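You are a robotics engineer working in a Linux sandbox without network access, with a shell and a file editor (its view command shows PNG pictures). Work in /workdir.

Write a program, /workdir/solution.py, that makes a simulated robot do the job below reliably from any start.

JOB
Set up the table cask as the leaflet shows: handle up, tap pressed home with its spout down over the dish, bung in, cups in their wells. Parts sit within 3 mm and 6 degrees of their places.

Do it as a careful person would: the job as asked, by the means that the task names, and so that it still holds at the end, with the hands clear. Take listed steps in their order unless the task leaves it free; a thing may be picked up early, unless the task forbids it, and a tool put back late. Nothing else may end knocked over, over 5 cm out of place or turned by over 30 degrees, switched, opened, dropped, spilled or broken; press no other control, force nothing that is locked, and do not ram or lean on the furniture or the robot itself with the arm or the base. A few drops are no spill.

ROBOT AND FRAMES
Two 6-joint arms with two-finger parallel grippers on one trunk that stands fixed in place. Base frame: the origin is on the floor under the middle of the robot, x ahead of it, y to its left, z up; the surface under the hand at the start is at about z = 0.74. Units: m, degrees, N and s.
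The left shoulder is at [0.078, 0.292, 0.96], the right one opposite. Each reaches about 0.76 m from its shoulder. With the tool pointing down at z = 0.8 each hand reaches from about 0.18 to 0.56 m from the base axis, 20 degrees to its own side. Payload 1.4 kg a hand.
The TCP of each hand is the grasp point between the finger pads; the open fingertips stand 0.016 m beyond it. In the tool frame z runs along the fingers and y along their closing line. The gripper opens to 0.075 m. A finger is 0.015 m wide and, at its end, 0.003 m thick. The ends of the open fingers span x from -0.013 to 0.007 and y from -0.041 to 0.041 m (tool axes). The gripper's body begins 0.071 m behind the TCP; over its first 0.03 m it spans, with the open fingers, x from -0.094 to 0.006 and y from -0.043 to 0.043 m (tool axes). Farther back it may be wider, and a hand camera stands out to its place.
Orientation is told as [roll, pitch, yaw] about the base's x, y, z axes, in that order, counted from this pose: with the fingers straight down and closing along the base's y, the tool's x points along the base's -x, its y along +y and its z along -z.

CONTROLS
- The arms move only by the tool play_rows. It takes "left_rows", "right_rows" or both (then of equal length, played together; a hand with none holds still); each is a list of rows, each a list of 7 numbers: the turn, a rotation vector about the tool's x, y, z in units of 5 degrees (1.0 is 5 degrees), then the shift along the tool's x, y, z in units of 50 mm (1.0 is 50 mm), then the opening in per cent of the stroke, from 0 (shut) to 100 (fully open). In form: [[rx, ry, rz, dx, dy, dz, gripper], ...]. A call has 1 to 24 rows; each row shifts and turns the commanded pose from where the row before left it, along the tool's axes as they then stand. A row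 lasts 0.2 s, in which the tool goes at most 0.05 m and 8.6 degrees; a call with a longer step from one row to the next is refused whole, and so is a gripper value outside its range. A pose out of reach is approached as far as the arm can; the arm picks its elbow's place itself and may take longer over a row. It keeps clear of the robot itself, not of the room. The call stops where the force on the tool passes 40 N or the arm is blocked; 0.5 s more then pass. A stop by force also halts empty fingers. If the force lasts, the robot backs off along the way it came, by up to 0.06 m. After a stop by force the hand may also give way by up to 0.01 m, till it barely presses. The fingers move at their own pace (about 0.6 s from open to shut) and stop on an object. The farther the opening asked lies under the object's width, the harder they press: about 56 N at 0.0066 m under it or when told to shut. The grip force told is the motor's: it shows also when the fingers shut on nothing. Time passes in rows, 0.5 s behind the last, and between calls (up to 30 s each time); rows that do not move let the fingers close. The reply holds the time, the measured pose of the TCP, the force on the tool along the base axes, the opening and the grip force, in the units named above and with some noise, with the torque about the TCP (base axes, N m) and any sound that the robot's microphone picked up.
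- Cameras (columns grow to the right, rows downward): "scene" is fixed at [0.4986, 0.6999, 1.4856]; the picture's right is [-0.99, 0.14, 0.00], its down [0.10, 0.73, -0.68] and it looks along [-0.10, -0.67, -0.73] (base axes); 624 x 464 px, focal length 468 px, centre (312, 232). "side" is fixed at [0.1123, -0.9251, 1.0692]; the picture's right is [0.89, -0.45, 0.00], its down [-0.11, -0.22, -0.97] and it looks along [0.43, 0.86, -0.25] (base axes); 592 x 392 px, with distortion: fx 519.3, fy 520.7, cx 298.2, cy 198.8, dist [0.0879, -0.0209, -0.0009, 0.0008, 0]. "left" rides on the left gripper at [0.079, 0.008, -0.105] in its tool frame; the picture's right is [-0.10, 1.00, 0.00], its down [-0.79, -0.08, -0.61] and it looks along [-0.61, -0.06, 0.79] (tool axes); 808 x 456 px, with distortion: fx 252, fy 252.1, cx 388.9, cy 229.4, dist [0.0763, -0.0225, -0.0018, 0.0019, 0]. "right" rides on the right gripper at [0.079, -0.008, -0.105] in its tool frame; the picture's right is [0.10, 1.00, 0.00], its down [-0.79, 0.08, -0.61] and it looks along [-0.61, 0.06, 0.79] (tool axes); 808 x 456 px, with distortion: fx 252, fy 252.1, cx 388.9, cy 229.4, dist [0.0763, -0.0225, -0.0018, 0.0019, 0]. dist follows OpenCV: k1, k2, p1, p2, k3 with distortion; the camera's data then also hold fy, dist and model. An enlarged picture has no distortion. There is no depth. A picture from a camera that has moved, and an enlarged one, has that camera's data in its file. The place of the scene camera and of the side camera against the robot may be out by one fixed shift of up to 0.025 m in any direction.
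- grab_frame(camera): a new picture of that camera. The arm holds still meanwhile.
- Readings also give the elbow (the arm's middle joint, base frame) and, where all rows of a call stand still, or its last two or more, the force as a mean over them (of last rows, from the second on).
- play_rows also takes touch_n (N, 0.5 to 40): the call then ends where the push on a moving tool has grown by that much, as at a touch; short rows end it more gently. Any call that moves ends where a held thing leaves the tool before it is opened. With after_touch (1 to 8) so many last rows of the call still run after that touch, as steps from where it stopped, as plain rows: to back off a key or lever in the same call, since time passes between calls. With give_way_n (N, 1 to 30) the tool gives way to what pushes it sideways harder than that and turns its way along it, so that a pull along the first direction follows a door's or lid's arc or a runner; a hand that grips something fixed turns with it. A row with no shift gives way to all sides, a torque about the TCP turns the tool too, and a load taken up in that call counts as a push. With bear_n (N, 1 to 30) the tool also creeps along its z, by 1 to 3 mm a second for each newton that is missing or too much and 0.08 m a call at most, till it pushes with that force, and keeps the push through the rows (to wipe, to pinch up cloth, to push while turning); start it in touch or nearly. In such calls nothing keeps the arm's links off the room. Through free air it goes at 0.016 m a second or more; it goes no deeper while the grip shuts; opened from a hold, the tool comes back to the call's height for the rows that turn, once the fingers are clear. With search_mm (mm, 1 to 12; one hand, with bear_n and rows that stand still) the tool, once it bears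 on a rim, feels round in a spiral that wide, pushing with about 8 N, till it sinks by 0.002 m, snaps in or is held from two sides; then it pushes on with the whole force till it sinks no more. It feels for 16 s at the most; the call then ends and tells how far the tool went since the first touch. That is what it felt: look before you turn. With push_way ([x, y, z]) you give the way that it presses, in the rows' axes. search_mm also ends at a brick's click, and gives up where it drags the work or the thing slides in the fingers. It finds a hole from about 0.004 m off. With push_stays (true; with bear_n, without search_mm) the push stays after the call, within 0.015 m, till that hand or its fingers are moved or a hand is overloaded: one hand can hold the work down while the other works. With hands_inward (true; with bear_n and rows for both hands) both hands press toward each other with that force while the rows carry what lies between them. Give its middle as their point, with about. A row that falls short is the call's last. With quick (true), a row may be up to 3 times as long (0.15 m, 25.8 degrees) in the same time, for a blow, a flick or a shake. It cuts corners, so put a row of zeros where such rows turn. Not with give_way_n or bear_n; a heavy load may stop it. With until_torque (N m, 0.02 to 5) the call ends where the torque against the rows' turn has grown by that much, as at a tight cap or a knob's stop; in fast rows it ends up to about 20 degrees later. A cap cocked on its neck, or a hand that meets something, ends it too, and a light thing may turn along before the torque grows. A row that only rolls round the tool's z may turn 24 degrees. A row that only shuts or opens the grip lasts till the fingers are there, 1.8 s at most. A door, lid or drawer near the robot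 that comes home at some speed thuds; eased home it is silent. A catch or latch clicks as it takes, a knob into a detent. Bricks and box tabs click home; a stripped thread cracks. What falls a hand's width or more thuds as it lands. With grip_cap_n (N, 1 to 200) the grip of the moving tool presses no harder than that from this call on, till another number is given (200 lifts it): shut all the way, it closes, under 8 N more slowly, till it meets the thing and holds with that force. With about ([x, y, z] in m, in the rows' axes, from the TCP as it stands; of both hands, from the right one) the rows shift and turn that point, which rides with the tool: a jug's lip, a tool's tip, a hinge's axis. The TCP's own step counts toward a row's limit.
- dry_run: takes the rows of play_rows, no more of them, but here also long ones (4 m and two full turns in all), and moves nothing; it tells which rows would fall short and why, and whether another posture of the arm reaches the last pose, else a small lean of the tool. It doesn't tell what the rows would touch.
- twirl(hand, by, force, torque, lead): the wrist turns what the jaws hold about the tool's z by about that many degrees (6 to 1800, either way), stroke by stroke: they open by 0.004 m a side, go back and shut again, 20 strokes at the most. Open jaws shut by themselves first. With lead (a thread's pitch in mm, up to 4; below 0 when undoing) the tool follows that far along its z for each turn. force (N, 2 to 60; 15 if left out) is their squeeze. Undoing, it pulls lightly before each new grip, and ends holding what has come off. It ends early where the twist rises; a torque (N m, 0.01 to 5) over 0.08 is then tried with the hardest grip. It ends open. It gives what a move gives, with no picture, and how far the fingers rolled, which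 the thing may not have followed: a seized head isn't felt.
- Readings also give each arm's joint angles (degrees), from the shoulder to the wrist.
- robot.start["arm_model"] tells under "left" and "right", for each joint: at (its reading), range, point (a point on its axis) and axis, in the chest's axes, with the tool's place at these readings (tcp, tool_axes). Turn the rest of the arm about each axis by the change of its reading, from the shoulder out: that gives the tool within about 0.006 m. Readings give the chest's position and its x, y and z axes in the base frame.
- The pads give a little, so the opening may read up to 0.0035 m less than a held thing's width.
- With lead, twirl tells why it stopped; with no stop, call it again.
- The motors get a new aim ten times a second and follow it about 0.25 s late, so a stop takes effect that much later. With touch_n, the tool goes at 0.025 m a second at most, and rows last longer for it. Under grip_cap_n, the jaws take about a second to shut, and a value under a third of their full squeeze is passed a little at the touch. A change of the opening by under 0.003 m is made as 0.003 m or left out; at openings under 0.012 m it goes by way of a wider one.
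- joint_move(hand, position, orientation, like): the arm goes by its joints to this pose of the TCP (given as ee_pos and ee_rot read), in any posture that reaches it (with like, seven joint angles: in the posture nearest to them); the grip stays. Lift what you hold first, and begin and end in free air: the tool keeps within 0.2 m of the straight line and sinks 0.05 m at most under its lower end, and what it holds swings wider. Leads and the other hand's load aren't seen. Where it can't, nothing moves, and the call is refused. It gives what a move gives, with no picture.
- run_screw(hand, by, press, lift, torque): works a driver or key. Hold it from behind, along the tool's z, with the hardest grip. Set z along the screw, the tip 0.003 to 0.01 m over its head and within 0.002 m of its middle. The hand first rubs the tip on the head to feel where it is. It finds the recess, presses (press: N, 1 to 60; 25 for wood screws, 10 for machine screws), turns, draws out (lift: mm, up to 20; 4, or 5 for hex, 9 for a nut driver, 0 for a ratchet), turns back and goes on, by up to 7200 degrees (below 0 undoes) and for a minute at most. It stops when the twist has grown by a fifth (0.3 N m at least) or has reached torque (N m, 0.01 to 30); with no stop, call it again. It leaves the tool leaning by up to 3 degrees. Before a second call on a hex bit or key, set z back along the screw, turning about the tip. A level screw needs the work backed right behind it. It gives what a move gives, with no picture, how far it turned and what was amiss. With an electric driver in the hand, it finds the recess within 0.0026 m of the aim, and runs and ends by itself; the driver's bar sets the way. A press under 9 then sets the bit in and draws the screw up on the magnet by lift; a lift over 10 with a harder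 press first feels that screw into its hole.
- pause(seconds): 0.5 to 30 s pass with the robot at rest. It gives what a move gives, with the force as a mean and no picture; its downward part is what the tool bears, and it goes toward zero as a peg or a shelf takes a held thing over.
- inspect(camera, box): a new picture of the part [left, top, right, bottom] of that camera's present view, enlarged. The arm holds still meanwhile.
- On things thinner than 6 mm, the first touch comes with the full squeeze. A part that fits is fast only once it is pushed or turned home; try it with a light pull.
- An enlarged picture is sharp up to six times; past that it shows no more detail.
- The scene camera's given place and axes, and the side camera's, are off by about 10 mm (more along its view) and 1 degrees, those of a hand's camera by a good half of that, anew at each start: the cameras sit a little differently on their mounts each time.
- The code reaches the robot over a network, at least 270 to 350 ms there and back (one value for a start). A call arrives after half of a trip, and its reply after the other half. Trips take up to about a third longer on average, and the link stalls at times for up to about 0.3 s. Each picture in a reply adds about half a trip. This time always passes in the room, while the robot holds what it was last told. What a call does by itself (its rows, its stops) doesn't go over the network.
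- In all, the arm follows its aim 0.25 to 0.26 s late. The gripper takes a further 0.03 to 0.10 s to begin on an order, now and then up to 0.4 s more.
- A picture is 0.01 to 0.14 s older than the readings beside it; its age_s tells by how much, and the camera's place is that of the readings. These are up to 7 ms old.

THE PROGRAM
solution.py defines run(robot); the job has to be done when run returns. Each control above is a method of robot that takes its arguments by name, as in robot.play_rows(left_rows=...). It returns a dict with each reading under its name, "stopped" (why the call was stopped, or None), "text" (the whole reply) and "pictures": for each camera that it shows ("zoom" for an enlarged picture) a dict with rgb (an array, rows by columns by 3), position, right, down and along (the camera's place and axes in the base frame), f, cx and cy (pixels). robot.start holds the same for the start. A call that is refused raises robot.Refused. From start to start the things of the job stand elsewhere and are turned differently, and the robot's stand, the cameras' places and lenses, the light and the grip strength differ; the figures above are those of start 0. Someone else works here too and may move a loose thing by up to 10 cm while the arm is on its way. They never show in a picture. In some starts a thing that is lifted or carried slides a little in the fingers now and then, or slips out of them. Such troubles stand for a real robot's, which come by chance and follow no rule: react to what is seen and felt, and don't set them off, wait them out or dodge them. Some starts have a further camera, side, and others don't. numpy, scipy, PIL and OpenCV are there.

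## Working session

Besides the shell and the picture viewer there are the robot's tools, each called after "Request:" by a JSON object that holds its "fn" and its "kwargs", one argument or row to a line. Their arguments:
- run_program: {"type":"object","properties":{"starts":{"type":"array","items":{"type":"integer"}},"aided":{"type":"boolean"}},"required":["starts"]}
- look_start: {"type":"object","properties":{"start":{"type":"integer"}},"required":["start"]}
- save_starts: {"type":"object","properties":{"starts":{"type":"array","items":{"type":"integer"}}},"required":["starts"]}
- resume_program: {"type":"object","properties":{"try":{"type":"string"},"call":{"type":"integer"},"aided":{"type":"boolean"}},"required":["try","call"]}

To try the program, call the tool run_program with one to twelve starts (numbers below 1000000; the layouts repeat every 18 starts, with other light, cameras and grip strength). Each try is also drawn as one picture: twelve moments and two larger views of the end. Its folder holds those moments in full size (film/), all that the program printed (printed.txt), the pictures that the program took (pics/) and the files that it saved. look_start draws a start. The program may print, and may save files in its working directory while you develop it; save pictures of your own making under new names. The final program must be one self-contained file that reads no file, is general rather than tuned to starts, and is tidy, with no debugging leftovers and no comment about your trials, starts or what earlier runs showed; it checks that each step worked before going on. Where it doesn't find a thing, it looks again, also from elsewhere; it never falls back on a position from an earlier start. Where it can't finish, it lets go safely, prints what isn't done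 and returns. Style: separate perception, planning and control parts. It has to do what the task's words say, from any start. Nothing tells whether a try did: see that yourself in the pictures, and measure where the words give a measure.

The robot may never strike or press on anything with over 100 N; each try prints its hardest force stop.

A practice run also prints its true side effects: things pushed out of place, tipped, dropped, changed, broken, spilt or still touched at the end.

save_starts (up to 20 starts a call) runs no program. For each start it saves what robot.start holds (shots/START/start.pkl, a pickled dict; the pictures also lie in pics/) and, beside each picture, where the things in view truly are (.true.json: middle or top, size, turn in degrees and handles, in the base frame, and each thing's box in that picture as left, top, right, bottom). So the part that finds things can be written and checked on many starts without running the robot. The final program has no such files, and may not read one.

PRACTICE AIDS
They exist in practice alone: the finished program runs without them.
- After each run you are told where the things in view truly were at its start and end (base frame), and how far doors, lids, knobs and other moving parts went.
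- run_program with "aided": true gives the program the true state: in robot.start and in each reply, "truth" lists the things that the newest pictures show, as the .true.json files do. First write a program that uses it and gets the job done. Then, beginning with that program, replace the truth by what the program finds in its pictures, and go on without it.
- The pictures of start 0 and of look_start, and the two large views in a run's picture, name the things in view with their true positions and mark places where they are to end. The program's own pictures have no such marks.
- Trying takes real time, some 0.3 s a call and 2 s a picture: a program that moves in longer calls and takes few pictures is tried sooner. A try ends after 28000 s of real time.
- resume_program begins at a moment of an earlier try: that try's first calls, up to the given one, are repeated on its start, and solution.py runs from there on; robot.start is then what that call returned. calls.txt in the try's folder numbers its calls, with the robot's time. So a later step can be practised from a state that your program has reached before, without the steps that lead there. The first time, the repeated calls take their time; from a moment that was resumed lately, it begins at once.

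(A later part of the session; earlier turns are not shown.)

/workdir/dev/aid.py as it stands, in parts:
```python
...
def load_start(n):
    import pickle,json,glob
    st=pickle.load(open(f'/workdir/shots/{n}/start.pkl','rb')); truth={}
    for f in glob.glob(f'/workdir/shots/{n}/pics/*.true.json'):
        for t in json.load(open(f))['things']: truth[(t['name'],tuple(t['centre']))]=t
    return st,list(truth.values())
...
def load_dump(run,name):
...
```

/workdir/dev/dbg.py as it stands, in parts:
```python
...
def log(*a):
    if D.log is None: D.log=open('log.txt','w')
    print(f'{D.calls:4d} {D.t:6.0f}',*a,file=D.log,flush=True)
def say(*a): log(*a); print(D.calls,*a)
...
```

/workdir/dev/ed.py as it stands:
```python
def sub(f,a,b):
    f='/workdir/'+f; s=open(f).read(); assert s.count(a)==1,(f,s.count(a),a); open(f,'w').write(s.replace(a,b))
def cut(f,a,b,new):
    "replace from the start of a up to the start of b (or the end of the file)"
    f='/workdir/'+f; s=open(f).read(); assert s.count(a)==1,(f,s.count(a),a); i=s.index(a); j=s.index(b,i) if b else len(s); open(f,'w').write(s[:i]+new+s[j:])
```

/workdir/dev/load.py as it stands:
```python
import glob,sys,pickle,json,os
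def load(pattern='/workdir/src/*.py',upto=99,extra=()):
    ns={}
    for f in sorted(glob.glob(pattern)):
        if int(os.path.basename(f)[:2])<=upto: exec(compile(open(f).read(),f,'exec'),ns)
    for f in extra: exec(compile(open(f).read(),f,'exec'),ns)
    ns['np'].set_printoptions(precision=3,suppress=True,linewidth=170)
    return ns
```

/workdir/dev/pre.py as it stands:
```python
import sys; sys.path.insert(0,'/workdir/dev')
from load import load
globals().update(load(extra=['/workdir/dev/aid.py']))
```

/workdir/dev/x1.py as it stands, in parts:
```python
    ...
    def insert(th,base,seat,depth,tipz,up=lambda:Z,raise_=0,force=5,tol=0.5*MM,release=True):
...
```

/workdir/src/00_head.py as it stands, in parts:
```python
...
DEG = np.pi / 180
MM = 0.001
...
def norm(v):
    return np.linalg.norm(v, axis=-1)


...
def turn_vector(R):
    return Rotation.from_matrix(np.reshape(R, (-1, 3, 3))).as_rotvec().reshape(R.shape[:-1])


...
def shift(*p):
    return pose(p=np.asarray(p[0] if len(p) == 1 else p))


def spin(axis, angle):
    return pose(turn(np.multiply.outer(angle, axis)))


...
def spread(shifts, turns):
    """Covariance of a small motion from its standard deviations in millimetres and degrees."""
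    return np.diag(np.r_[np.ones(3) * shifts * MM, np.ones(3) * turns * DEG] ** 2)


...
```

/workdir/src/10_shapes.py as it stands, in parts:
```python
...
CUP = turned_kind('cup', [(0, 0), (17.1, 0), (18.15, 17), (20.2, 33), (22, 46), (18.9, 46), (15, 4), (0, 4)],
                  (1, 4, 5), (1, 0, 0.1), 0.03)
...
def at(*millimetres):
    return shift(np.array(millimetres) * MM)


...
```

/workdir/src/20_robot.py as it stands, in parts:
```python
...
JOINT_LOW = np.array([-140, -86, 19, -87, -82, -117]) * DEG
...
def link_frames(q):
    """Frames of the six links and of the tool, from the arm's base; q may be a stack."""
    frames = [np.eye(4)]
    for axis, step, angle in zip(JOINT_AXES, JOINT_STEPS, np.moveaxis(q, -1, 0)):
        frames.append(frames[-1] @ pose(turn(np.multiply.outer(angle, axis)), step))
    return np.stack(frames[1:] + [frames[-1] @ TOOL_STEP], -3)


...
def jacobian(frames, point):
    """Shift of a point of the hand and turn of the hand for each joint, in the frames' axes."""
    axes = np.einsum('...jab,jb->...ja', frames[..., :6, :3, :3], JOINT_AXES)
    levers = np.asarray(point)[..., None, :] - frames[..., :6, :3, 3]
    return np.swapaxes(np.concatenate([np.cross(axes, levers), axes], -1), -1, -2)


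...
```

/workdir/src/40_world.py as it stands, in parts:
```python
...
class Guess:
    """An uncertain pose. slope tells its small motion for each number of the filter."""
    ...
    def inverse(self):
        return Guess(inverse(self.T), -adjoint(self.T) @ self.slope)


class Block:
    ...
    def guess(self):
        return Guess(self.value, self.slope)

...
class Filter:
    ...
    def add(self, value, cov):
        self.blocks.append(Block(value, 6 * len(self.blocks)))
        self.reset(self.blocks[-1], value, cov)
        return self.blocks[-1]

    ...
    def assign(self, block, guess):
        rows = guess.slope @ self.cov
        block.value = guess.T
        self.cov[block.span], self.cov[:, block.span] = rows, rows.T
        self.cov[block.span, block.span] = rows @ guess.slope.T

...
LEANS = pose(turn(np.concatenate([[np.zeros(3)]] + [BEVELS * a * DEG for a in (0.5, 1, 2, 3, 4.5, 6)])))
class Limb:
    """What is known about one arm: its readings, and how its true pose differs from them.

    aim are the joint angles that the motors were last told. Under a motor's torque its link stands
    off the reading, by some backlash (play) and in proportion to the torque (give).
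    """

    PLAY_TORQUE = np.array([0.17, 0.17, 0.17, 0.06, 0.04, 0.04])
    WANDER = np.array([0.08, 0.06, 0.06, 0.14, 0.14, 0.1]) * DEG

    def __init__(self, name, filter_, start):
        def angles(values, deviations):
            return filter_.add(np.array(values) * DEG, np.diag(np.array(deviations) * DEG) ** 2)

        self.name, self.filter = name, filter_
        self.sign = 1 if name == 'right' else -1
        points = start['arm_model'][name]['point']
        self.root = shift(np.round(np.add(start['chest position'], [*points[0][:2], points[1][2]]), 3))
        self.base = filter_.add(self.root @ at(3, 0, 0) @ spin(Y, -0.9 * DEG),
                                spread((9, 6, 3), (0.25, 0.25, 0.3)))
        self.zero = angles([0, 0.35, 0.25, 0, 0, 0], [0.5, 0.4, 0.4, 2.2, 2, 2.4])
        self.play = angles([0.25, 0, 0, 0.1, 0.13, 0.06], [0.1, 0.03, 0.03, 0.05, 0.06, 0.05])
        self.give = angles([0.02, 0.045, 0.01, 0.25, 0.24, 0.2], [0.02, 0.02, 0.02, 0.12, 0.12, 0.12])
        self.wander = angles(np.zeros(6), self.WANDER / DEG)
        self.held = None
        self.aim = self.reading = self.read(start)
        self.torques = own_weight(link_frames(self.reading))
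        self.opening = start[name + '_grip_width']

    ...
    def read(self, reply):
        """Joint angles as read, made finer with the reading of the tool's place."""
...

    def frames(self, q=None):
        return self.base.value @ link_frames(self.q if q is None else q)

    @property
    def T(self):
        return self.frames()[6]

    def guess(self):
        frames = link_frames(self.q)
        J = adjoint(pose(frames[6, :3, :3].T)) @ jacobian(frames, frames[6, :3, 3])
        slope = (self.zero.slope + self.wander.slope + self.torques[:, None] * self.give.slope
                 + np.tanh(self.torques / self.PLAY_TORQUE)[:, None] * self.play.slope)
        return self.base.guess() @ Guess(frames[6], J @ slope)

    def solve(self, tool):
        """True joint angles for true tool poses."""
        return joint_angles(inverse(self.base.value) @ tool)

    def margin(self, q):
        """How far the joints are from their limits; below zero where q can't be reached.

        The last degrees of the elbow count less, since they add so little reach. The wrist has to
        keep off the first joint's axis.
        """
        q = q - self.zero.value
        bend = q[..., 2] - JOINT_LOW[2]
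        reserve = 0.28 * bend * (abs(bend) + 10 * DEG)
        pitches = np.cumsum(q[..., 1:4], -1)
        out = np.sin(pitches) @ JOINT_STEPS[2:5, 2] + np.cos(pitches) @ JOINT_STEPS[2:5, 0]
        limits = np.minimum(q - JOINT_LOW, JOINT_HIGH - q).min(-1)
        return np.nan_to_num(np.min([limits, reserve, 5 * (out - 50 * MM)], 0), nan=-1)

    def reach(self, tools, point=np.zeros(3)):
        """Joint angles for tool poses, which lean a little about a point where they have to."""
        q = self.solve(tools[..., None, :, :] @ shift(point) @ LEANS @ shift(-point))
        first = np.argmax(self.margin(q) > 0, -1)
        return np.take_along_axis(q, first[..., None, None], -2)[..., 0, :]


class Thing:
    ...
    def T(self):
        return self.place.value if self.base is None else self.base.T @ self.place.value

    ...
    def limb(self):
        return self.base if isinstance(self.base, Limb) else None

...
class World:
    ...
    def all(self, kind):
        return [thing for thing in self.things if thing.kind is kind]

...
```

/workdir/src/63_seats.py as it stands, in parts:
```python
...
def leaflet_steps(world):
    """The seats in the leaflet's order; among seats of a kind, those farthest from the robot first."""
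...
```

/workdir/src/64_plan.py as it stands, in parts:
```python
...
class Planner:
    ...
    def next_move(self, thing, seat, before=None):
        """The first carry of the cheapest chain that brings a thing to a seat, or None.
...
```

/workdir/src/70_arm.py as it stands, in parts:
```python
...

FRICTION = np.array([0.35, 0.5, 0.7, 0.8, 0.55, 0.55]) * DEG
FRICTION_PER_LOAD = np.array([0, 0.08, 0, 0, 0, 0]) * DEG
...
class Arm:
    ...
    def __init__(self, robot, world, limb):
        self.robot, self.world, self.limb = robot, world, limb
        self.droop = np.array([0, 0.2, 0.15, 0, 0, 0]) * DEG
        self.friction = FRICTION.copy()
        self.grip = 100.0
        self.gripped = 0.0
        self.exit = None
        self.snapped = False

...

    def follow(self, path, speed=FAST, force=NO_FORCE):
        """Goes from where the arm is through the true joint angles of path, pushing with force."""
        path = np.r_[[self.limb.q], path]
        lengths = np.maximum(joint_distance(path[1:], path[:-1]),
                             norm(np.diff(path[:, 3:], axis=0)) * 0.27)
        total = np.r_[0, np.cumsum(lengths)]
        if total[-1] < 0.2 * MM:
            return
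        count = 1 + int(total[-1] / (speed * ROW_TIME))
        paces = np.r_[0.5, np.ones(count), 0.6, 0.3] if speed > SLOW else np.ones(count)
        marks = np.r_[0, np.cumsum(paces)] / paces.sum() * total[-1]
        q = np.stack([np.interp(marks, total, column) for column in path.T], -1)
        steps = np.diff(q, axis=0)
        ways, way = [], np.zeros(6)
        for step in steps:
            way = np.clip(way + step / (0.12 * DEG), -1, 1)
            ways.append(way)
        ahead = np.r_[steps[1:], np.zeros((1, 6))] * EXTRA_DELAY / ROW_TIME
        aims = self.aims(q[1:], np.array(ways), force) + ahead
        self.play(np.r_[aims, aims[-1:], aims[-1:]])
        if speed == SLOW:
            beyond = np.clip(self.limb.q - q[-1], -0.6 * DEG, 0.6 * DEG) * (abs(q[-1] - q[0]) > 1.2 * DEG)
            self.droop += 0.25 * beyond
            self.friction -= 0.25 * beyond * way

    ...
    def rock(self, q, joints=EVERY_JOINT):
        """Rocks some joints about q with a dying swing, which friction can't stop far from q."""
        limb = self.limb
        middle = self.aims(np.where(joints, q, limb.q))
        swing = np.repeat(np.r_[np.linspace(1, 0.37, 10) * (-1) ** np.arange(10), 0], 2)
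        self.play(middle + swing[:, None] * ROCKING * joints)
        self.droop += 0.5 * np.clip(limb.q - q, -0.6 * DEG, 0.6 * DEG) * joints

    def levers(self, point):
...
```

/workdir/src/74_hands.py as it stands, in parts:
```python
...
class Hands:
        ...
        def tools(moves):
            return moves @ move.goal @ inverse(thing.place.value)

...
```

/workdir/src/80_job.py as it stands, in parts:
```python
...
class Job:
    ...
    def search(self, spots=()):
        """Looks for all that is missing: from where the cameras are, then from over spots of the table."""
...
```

```bash
cd /workdir && cat > /tmp/d.py <<'E'
exec(open('dev/pre.py').read())
import glob,re
rows=[]
for run in sorted(glob.glob('runs/02[05]*')):
    n=int(re.search(r'start(\d+)',run).group(1)); truth=load_start(n%18)[1]
    calls=[int(l.split()[0]) for l in open(run+'/log.txt') if 'FILL tap' in l or 'FILL bung' in l]
    if not calls: continue
    try: w,d=load_dump(run[5:],f'w{calls[0]:04d}')
    except Exception as e: print(run,e); continue
    offs=[]
    for t in truth:
        if t['name']=='tasting cup':
            c=min(w.all(CUP),key=lambda c:norm(c.middle-t['centre'])); o=(np.array(t['centre'])-c.middle)[:2]
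            if norm(o)<0.03: offs.append(o)
    off=np.r_[np.median(offs,0),0]
    for l in w.limbs:
        b=(l.base.value[:3,3]-l.root[:3,3]+off)/MM; z=l.zero.value/DEG; r=turn_vector(l.base.value[:3,:3])/DEG
        h=l.read(d['start'])/DEG if 'start' in d else np.zeros(6)
        rows.append(np.r_[b,z,r,l.sign,h[0]])
R=np.array(rows); print(len(R))
for i,name in enumerate('xyz'):
    A=np.c_[np.ones(len(R)),R[:,6:9],R[:,6]*R[:,12],R[:,7]*R[:,12]]; c=np.linalg.lstsq(A,R[:,i],rcond=None)[0]; print(name,'sd',R[:,i].std().round(1),'coef 1,J4,J5,J6,J4s,J5s',c.round(2),'res',(R[:,i]-A@c).std().round(1))
print('mean',R.mean(0).round(2),'\nsd',R.std(0).round(2)); print(np.corrcoef(R[:,:12].T).round(1))
E
OMP_NUM_THREADS=1 python /tmp/d.py
```

```text
28
x sd 10.4 coef 1,J4,J5,J6,J4s,J5s [-0.11  4.11 -0.44 -0.5   0.21 -0.38] res 2.7
y sd 3.4 coef 1,J4,J5,J6,J4s,J5s [-0.82 -0.13  1.52 -1.09  0.12 -0.34] res 2.1
z sd 2.2 coef 1,J4,J5,J6,J4s,J5s [ 0.22 -0.67 -0.28  0.15  0.15 -0.02] res 1.1
mean [ 1.35 -0.52 -0.2   0.1   0.44  0.12  0.35  0.05 -0.31  0.04 -0.87  0.04  0.   -0.72] 
sd [10.38  3.38  2.16  0.32  0.34  0.38  2.51  1.21  1.71  0.17  0.33  0.11  1.   27.82]
[[ 1.  -0.1 -0.8 -0.  -0.5  0.4  1.  -0.   0.   0.2 -0.1  0. ]
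 [-0.1  1.  -0.1 -0.3  0.  -0.3 -0.2  0.5 -0.5 -0.2  0.  -0.3]
 [-0.8 -0.1  1.  -0.   0.5  0.1 -0.8 -0.1  0.  -0.3 -0.1 -0. ]
 [-0.  -0.3 -0.   1.  -0.2 -0.1  0.1  0.6  0.2  0.   0.2  1. ]
 [-0.5  0.   0.5 -0.2  1.  -0.1 -0.5 -0.2  0.  -0.5 -0.7 -0.2]
 [ 0.4 -0.3  0.1 -0.1 -0.1  1.   0.3 -0.3  0.  -0.3 -0.5 -0.1]
 [ 1.  -0.2 -0.8  0.1 -0.5  0.3  1.   0.   0.1  0.3  0.   0.1]
 [-0.   0.5 -0.1  0.6 -0.2 -0.3  0.   1.   0.   0.1  0.2  0.6]
 [ 0.  -0.5  0.   0.2  0.   0.   0.1  0.   1.   0.4  0.   0.2]
 [ 0.2 -0.2 -0.3  0.  -0.5 -0.3  0.3  0.1  0.4  1.   0.6  0.1]
 [-0.1  0.  -0.1  0.2 -0.7 -0.5  0.   0.2  0.   0.6  1.   0.2]
 [ 0.  -0.3 -0.   1.  -0.2 -0.1  0.1  0.6  0.2  0.1  0.2  1. ]]
```

```bash
cd /workdir && cat dev/ed.py
cat > /tmp/e.py <<'E'
import sys; sys.path.insert(0,'dev'); from ed import *
f='src/40_world.py'
sub(f,'''    aim are the joint angles that the motors were last told. Under a motor's torque its link stands
    off the reading, by some backlash (play) and in proportion to the torque (give).
''','''    aim are the joint angles that the motors were last told. Under a motor's torque its link stands
    off the reading, by some backlash (play) and in proportion to the torque (give). The wrist's
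    offsets (zero) hardly shift a hand that points down, so the base is taken to stand off against them.
''')
sub(f,'''        self.base = filter_.add(self.root @ at(3, 0, 0) @ spin(Y, -0.9 * DEG),
                                spread((9, 6, 3), (0.25, 0.25, 0.3)))
        self.zero = angles([0, 0.35, 0.25, 0, 0, 0], [0.5, 0.4, 0.4, 2.2, 2, 2.4])
''','''        self.base = filter_.add(self.root @ spin(Y, -0.9 * DEG), spread((3, 3, 1.5), (0.25, 0.3, 0.25)))
        self.zero = angles([0, 0.4, 0.15, 0, 0, 0], [0.4, 0.4, 0.4, 2.8, 1.8, 2.2])
        down = link_frames(np.array([0, 0, 90, 90, 0, 0]) * DEG)
        shifts = jacobian(down, down[6, :3, 3]) * np.outer(np.arange(6) < 3, np.arange(6) >= 3)
        filter_.assign(self.base, Guess(self.base.value, self.base.slope - shifts @ self.zero.slope))
''')
sub(f,'''    def frames(self, q=None):
        return self.base.value @ link_frames(self.q if q is None else q)
''','''    def stretch(self, q):
        """The arm's level heading, how far its base stands off along it, and how much farther it can reach."""
        heading = np.cos(q[..., :1]) * X + np.sin(q[..., :1]) * Y
        bend = q[..., 2] - self.zero.value[2] - JOINT_LOW[2]
        return heading, heading @ (self.base.value - self.root)[:3, 3], 0.065 * bend * (abs(bend) + 10 * DEG)

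    def shortfall(self, q):
        """Near its full stretch an arm whose base stands off gets less far than its angles say."""
        heading, off, reserve = self.stretch(q)
        return heading * (0.12 * off ** 2 / np.maximum(reserve - 0.3 * off + 2 * MM, 4 * MM))[..., None]

    def frames(self, q=None):
        q = self.q if q is None else q
        return (shift(-self.shortfall(q)) @ self.base.value)[..., None, :, :] @ link_frames(q)
''')
sub(f,"        return self.base.guess() @ Guess(frames[6], J @ slope)\n","        return self.base.guess() @ Guess(inverse(self.base.value) @ self.T, J @ slope)\n")
cut(f,"        q = q - self.zero.value\n        bend","        pitches =",'''        _, off, reserve = self.stretch(q)
        reserve = 4.3 * (reserve - np.maximum(off, -0.3 * off))
        q = q - self.zero.value
''')
sub(f,'''        q = self.solve(tools[..., None, :, :] @ shift(point) @ LEANS @ shift(-point))
''','''        tools = tools[..., None, :, :] @ shift(point) @ LEANS @ shift(-point)
        q = self.solve(tools)
        for _ in range(2):
            q = self.solve(shift(np.nan_to_num(self.shortfall(q))) @ tools)
''')
f='src/70_arm.py'
sub(f,'''            self.droop += 0.25 * beyond
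''','''            self.learn_droop(0.25 * beyond)
''')
sub(f,"        self.droop += 0.5 * np.clip(limb.q - q, -0.6 * DEG, 0.6 * DEG) * joints\n","        self.learn_droop(0.5 * np.clip(limb.q - q, -0.6 * DEG, 0.6 * DEG) * joints)\n")
sub(f,'''    def follow(self, path''','''    def learn_droop(self, change):
        self.droop = DROOP + np.clip(self.droop + change - DROOP, -1.8 * DEG, 1.8 * DEG)

    def follow(self, path''')
sub(f,"self.droop = np.array([0, 0.2, 0.15, 0, 0, 0]) * DEG","self.droop = DROOP")
sub(f,"FRICTION = np","DROOP = np.array([0, 0.2, 0.15, 0, 0, 0]) * DEG\nFRICTION = np")
E
python /tmp/e.py; grep -n "def shift" -A8 src/00_head.py; grep -n "def reach" -B14 -A10 src/40_world.py; grep -n "CASK = \|TAP = \|SADDLE = " -A7 src/10_shapes.py | head -50
```

```text
def sub(f,a,b):
    f='/workdir/'+f; s=open(f).read(); assert s.count(a)==1,(f,s.count(a),a); open(f,'w').write(s.replace(a,b))
def cut(f,a,b,new):
    "replace from the start of a up to the start of b (or the end of the file)"
    f='/workdir/'+f; s=open(f).read(); assert s.count(a)==1,(f,s.count(a),a); i=s.index(a); j=s.index(b,i) if b else len(s); open(f,'w').write(s[:i]+new+s[j:])
52:def shift(*p):
53-    return pose(p=np.asarray(p[0] if len(p) == 1 else p))
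54-
55-
56-def spin(axis, angle):
57-    return pose(turn(np.multiply.outer(angle, axis)))
58-
59-
60-def inverse(T):
201-    def margin(self, q):
202-        """How far the joints are from their limits; below zero where q can't be reached.
203-
204-        The last degrees of the elbow count less, since they add so little reach. The wrist has to
205-        keep off the first joint's axis.
206-        """
207-        _, off, reserve = self.stretch(q)
208-        reserve = 4.3 * (reserve - np.maximum(off, -0.3 * off))
209-        q = q - self.zero.value
210-        pitches = np.cumsum(q[..., 1:4], -1)
211-        out = np.sin(pitches) @ JOINT_STEPS[2:5, 2] + np.cos(pitches) @ JOINT_STEPS[2:5, 0]
212-        limits = np.minimum(q - JOINT_LOW, JOINT_HIGH - q).min(-1)
213-        return np.nan_to_num(np.min([limits, reserve, 5 * (out - 50 * MM)], 0), nan=-1)
214-
215:    def reach(self, tools, point=np.zeros(3)):
216-        """Joint angles for tool poses, which lean a little about a point where they have to."""
217-        tools = tools[..., None, :, :] @ shift(point) @ LEANS @ shift(-point)
218-        q = self.solve(tools)
219-        for _ in range(2):
220-            q = self.solve(shift(np.nan_to_num(self.shortfall(q))) @ tools)
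221-        first = np.argmax(self.margin(q) > 0, -1)
222-        return np.take_along_axis(q, first[..., None, None], -2)[..., 0, :]
223-
224-
225-class Thing:
117:SADDLE = saddle_kind()
118:CASK = cask_kind()
119:TAP = tap_kind()
120-DISH = turned_kind('dish', [(0, 0), (24, 0), (24, 22), (20.8, 22), (20.8, 3), (0, 3)], (1, 2, 3), X, 0.03)
121-CUP = turned_kind('cup', [(0, 0), (17.1, 0), (18.15, 17), (20.2, 33), (22, 46), (18.9, 46), (15, 4), (0, 4)],
122-                  (1, 4, 5), (1, 0, 0.1), 0.03)
123-BUNG = turned_kind('bung', [(0, 0), (4.85, 0), (6.25, 1.4), (6.25, 11), (11, 11), (11, 27), (9, 29), (0, 29)],
124-                   (1, 3, 4, 5, 6), X, 0.01, [rod((0, 0, 0), (0, 0, 11), 6.25), rod((0, 0, 11), (0, 0, 29), 11)])
125-
126-
```

```bash
cd /workdir && tail -4 runs/025_start20/log.txt | cut -c1-160; grep -n "Kind(" src/10_shapes.py | cut -c1-200; grep -n "^def \|^class " src/00_head.py | tr '\n' ' '; grep -n "def angle_between" -A3 src/00_head.py;  grep -n "def unit" -A3 src/00_head.py; sed -n '/^class Finder/,$p' src/50_finder.py
```

```text
1416   3548     line_up J2 3 rocks 0.60 seen 0.99
1421   3559     pushed [-0.1 -0.7  0.2  0.4  0.2 -0.2] 
1425   3567   => 1.0 mm 0.2 deg [ -0.8  -0.4   0.3   0.2   0.  -45.2]
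1425   3567 FILL cup [ 0.429 -0.098  0.753]
49:    return Kind('plinth', sum((mark(rim, PLINTH_TOP) for rim in rims), body))
54:    return Kind('tap block', sum((mark(circle(*hole), BLOCK_TOP) for hole in BLOCK_HOLES), body))
66:    return Kind('saddle', mesh, [plate(piece, -6, 6) for piece in pieces],
84:    return Kind('cask', mesh, pieces, rests, rests[:1], mass=0.3)
98:    return Kind('tap', mesh, pieces, sides + [lying(mesh, -Z)], sides, mass=0.06)
104:    return Kind(name, mesh, pieces or [lathe(profile, 16)], rests, rests[:1], 24, mass)
110:    return Kind('leaflet', sheet + box((0, -210, 0), (191, 210, 2)))
114:RACK = Kind('saddle rack', box((-60, -55, 0), (60, 55, RACK_TOP)), copies=2)
27:def unit(v): 32:def norm(v): 36:def turn(vector): 42:def turn_vector(R): 46:def pose(R=np.eye(3), p=(0, 0, 0)): 52:def shift(*p): 56:def spin(axis, angle): 60:def inverse(T): 68:def apply(T, points): 74:def twist_pose(twist): 79:def pose_twist(T): 83:def adjoint(T): 89:def spread(shifts, turns): 94:def frame(z, y, origin=(0, 0, 0)): 101:def swing(a, b): 109:def far_apart(A, B, shift_, turn_): 114:def yaw_of(T): 118:def angle_between(a, b): 118:def angle_between(a, b):
119-    return np.arccos(np.clip(np.sum(unit(a) * unit(b), -1), -1, 1))
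27:def unit(v):
28-    v = np.asarray(v, float)
29-    return v / np.maximum(np.linalg.norm(v, axis=-1, keepdims=True), 1e-12)
30-
class Finder:
    """hints are the spots where one camera alone has seen something."""

    def __init__(self, world, eyes):
        self.world, self.eyes = world, eyes
        self.rng = np.random.default_rng(0)
        self.sketches = {}
        self.hints = []

    def sketch(self, thing):
        """The Sketch of a thing with all that it bears."""
        riders = self.world.riders(thing)
        places = [inverse(thing.T) @ rider.T for rider in riders]
        key = (thing.kind, *(tuple(np.round(T[:3, 3], 2)) for T in places))
        if key not in self.sketches:
            self.sketches[key] = Sketch(sum((rider.kind.mesh.moved(T) for rider, T in zip(riders, places)),
                                            thing.kind.mesh))
        return self.sketches[key]

    def rests(self, thing, sketch, view, area, count, anyhow):
        """Random poses of a thing in an area, on the table or on something flat: at rest, or turned anyhow."""
        spots = np.c_[self.rng.uniform(*area, (4 * count, 2)), np.full(4 * count, TABLE_Z)]
        free = np.ones(len(spots), bool)
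        for other in self.world.known():
            if not other.goes_with(thing) and not other.limb:
                local = apply(inverse(other.T), spots + 8 * MM * Z)
                covered = np.min([solid.box_distance(local) for solid in other.kind.solids], 0) < 0
                if other.kind in FLAT_TOPS and thing.kind.mass:
                    spots[covered, 2] += FLAT_TOPS[other.kind]
                else:
                    free &= ~covered
        if sketch.radius < 0.1:
            free &= view.near_edges(spots + sketch.radius / 2 * Z, sketch.radius / 2)
        spots = spots[free][:count]
        rests = thing.kind.rests
        odds = np.where(np.arange(len(rests)) == 0, 1, 1 if thing.kind is TAP else 0.6)
        if anyhow:
            turned = pose(Rotation.random(500, self.rng).as_matrix())
            lowest = apply(turned, thing.kind.points)[..., 2].min(1)
            rests, odds = shift(np.outer(-lowest - 4 * MM, Z)) @ turned, np.ones(len(turned))
        rests = np.array([shift(-apply(rest, sketch.middle) * [1, 1, 0]) @ rest for rest in rests])
        turns = self.rng.uniform(-1, 1, len(spots)) * (40 * DEG if thing.kind is LEAFLET else np.pi)
        return (pose(p=spots) @ spin(Z, turns)
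                @ rests[self.rng.choice(len(rests), len(spots), p=odds / odds.sum())])

    def search(self, thing, view, area, count, keep, by_place=False, anyhow=False):
        """The poses in an area that best fit a view; distinct in place or in pose."""
        sketch = self.sketch(thing)
        poses = self.rests(thing, sketch, view, area, count, anyhow)
        if not len(poses):
            return []
        marks = sketch.middle + sketch.radius * np.array([Z, -Z] if thing.kind.round else [Z, -Z, X, Y])
        slack = np.clip(sketch.radius / 4, 5 * MM, 25 * MM)
        for seeds in (200, 100, 50, 30, 0):
            scores = np.concatenate([view.scores(sketch, part, slack)
                                     for part in np.array_split(poses, 1 + len(poses) // 4000)])
            poses = poses[np.argsort(-scores)[:3000]]
            if seeds:
                brood = 120 if anyhow else 30
                poses = np.repeat(poses[distinct(poses, marks, 1.5 * slack, seeds)], brood, 0)
                jolts = self.rng.normal(size=(2, len(poses), 3)) * 0.6 * slack
                jolts[:, ::brood] = 0
                middle = pose(p=apply(poses, sketch.middle[None])[:, 0])
                poses = (middle @ pose(turn(jolts[0] * [anyhow, anyhow, 1] * 1.5 / sketch.radius), jolts[1] * [1, 1, 0])
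                         @ inverse(middle) @ poses)
                slack *= 0.62
        return poses[distinct(poses, marks.mean(0, keepdims=True) if by_place else marks,
                              sketch.radius * (0.7 if by_place else 0.3), keep)]

    def overlaps(self, thing):
        points = apply(thing.T, thing.kind.points)
        return any(solid.distance(apply(inverse(other.T), points)).min() < -7 * MM
                   for other in self.world.known() if other is not thing for solid in other.kind.solids)

    def fit(self, thing, T, camera, picture):
        """Puts a thing where a Fit from the pose T finds it. Gives the Fit, or None if it is poor."""
        rise, tilt = (8, 8) if thing.tumbled else (0.7, 0.5)
        thing.put(T, (3, 3, rise / 2), (tilt / 2, tilt / 2, 6))
        mesh = self.sketch(thing).mesh
        for rider in self.world.riders(thing):
            rider.known = False
        guess = camera.guess().inverse() @ thing.guess()
        fit = Fit(mesh, picture, guess.T, self.world.filter.cov_of(guess),
                  self.world.screens(camera)(thing), np.zeros(6))
        if fit.match < FOUND_MATCH or fit.outline.share < 0.4 or self.overlaps(thing):
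            return None
        thing.put(T, (60, 60, rise), (tilt, tilt, 30))
        self.world.filter.learn(camera.guess().inverse() @ thing.guess(), fit.T, fit.weight, fit.pull)
        for rider in self.world.riders(thing):
            rider.known = True
        return fit

    def evidence(self, thing, match, length):
        """The length of outline that is found less that which is not; standing upright is likelier."""
        return (2 * match - 1) * length * (1 if thing.kind is TAP or thing.T[2, 2] > 0.9 else 0.85)

    def options(self, things, camera, picture, area):
        """The few (thing, pose) that best explain a close picture."""
        options = []
        for thing in things:
            view = View(self.world, camera, picture, thing)
            poses = [*self.search(thing, view, area, 6000, 7)]
            if thing.tumbled:
                poses += [*self.search(thing, view, area, 40000, 7, anyhow=True)]
            for T in poses:
                with self.world.imagined():
                    fit = self.fit(thing, T, camera, picture)
                    if fit:
                        options.append((self.evidence(thing, 0.15 + fit.merit, fit.outline.length), thing, T))
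        return [option[1:] for option in sorted(options, key=lambda option: -option[0])[:5]]

    def identify(self, things, camera, middle):
        """Looks closely at a spot and tells which of the things is there, if any.

        A small thing has to show in two cameras, or plainly in that of a near hand.
        """
        radius = max(self.sketch(thing).radius for thing in things)
        picture = self.eyes.zoom(camera, middle + unit(CUBE) * (1.3 * radius + 25 * MM))
        area = middle[:2] + np.array([[-1], [1]]) * (20 * MM + 0.3 * radius)
        shots, best = None, (0, None, None)
        for thing, T in self.options(things, camera, picture, area):
            with self.world.imagined():
                self.fit(thing, T, camera, picture)
                shots = shots or [(camera, picture)] + [
                    (other, self.eyes.zoom(other, thing.middle + unit(CUBE) * (1.3 * radius + 15 * MM)))
                    for other in self.world.cameras if other is not camera and self.eyes.oriented(other)
                    and self.eyes.in_sight(other, thing) > 0.25]
                self.eyes.track(thing, shots, UPSETS[:1])
                found = self.eyes.matches(thing, shots)
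                votes = sum(1 if match > FOUND_MATCH else -0.5 * (match < 0.5) for match, _ in found.values())
                plain = thing.kind.radius > 2 * SMALL or (
                    camera.limb and norm(camera.T[:3, 3] - middle) < 0.5 and found.get(camera, [0])[0] > 0.85)
                if self.overlaps(thing):
                    continue
                if votes >= 1.5 or plain and votes >= 1:
                    evidence = sum(self.evidence(thing, *values) for values in found.values())
                    best = max(best, (evidence, thing, T), key=lambda option: option[0])
                elif votes > 0.5 and all(norm(thing.middle[:2] - spot) > 50 * MM for spot in self.hints):
                    self.hints.append(thing.middle[:2])
        _, thing, T = best
        if thing:
            self.fit(thing, T, camera, picture)
            self.eyes.track(thing, shots, UPSETS[:1])
            self.hints = [spot for spot in self.hints if norm(thing.middle[:2] - spot) > 25 * MM]
        return thing

    def sweep(self, camera, picture, things):
        """Searches one camera's view for those of the things that are missing."""
        empty = {}
        for thing in things:
            if thing.known or thing.base or not self.eyes.oriented(camera):
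                continue
            small = thing.kind.radius < SMALL
            area = LEAFLET_AREA if thing.kind is LEAFLET else WORK_AREA
            view = View(self.world, camera, picture, thing)
            for T in self.search(thing, view, area, 30000, 5 if small else 3, by_place=True):
                middle = apply(T, self.sketch(thing).middle)
                tried = empty.setdefault(small or thing.kind, [])
                if any(norm(middle - spot) < 15 * MM for spot in tried):
                    continue
                tried.append(middle)
                rivals = {other.kind: other for other in self.world.things[::-1]
                          if small and other.kind.radius < SMALL and not other.known and not other.base}
                if self.identify(list({**rivals, thing.kind: thing}.values()), camera, middle) is thing:
                    break

    def scan(self, cameras):
        """Searches the views of these cameras for all that is missing.

        The largest things come first, since they tell where the other cameras are.
        """
        pictures = {camera: self.eyes.zoom(camera) for camera in cameras}
        for things in (self.world.things[:3], self.world.things):
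            for camera, picture in pictures.items():
                if not all(thing.known for thing in things) and self.eyes.orient(camera, picture):
                    self.sweep(camera, picture, things)
            for camera, picture in pictures.items():
                self.eyes.oriented(camera) or self.eyes.orient(camera, picture)
```

```bash
cd /workdir && sed -n 101,108p src/00_head.py; cat > /tmp/d.py <<'E'
exec(open('dev/pre.py').read())
import resource,time
w,d=load_dump('025_start20','w1425'); p=Planner(w); seats=leaflet_steps(w)
for c in w.all(CUP): print(c.known,c.middle,c.T[2,:3],c.base and c.base.kind.name)
seat=min([s for s in seats if s.kind is CUP],key=lambda s:norm(s.T[:3,3]-[0.429,-0.098,0.753]))
for c in w.all(CUP):
    if c.known and not c.base:
        t=time.time(); m=p.next_move(c,seat); print(m and (m.cost,len(m.via)),time.time()-t,resource.getrusage(0).ru_maxrss/1e3,'MB')
E
OMP_NUM_THREADS=1 timeout 550 python /tmp/d.py; free -m
```

```text
def swing(a, b):
    """The least rotation that takes direction a to direction b."""
    axis = np.cross(a, b)
    if norm(axis) < 1e-9:
        axis = np.cross(a, X if abs(unit(a)[0]) < 0.9 else Y)
    return turn(unit(axis) * angle_between(a, b))


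               total        used        free      shared  buff/cache   available
Mem:            3984         212        3877          13          36        3772
Swap:              0           0           0bash:  4433 Killed                     OMP_NUM_THREADS=1 timeout 550 python /tmp/d.py
```

```bash
cd /workdir; ls; wc -l src/*
```

```text
build.py
dev
mont.py
pics
runs
shots
solution.py
src
start0
   119 src/00_head.py
   147 src/05_mesh.py
   140 src/10_shapes.py
   120 src/20_robot.py
   260 src/30_edges.py
   396 src/40_world.py
   153 src/45_eyes.py
   278 src/50_finder.py
   146 src/60_space.py
   203 src/62_grasps.py
    61 src/63_seats.py
   259 src/64_plan.py
    89 src/66_tow.py
   272 src/70_arm.py
   287 src/74_hands.py
   238 src/80_job.py
  3168 total
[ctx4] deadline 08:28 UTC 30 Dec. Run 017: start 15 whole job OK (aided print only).
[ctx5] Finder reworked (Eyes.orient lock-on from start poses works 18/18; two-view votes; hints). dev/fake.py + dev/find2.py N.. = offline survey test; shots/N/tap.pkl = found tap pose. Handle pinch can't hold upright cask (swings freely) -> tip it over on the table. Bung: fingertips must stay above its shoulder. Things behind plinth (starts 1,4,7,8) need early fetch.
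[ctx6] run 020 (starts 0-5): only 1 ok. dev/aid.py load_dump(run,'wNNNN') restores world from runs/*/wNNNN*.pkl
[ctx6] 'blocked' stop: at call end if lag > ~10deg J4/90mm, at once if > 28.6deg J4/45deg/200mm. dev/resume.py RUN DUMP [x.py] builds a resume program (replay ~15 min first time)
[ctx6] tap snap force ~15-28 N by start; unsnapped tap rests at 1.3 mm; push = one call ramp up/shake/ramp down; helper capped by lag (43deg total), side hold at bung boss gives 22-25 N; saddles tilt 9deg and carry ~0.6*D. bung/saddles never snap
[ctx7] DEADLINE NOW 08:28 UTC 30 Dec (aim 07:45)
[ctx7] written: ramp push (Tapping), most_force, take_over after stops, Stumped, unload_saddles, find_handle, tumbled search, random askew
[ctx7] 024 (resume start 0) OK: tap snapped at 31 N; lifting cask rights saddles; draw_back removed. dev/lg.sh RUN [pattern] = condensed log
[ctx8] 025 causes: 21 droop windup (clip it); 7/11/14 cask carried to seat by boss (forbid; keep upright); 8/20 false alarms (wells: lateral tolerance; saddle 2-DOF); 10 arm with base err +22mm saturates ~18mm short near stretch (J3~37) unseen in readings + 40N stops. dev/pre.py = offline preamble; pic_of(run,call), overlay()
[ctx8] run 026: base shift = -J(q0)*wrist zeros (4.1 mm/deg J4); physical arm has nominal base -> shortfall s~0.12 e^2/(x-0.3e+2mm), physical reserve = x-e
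```

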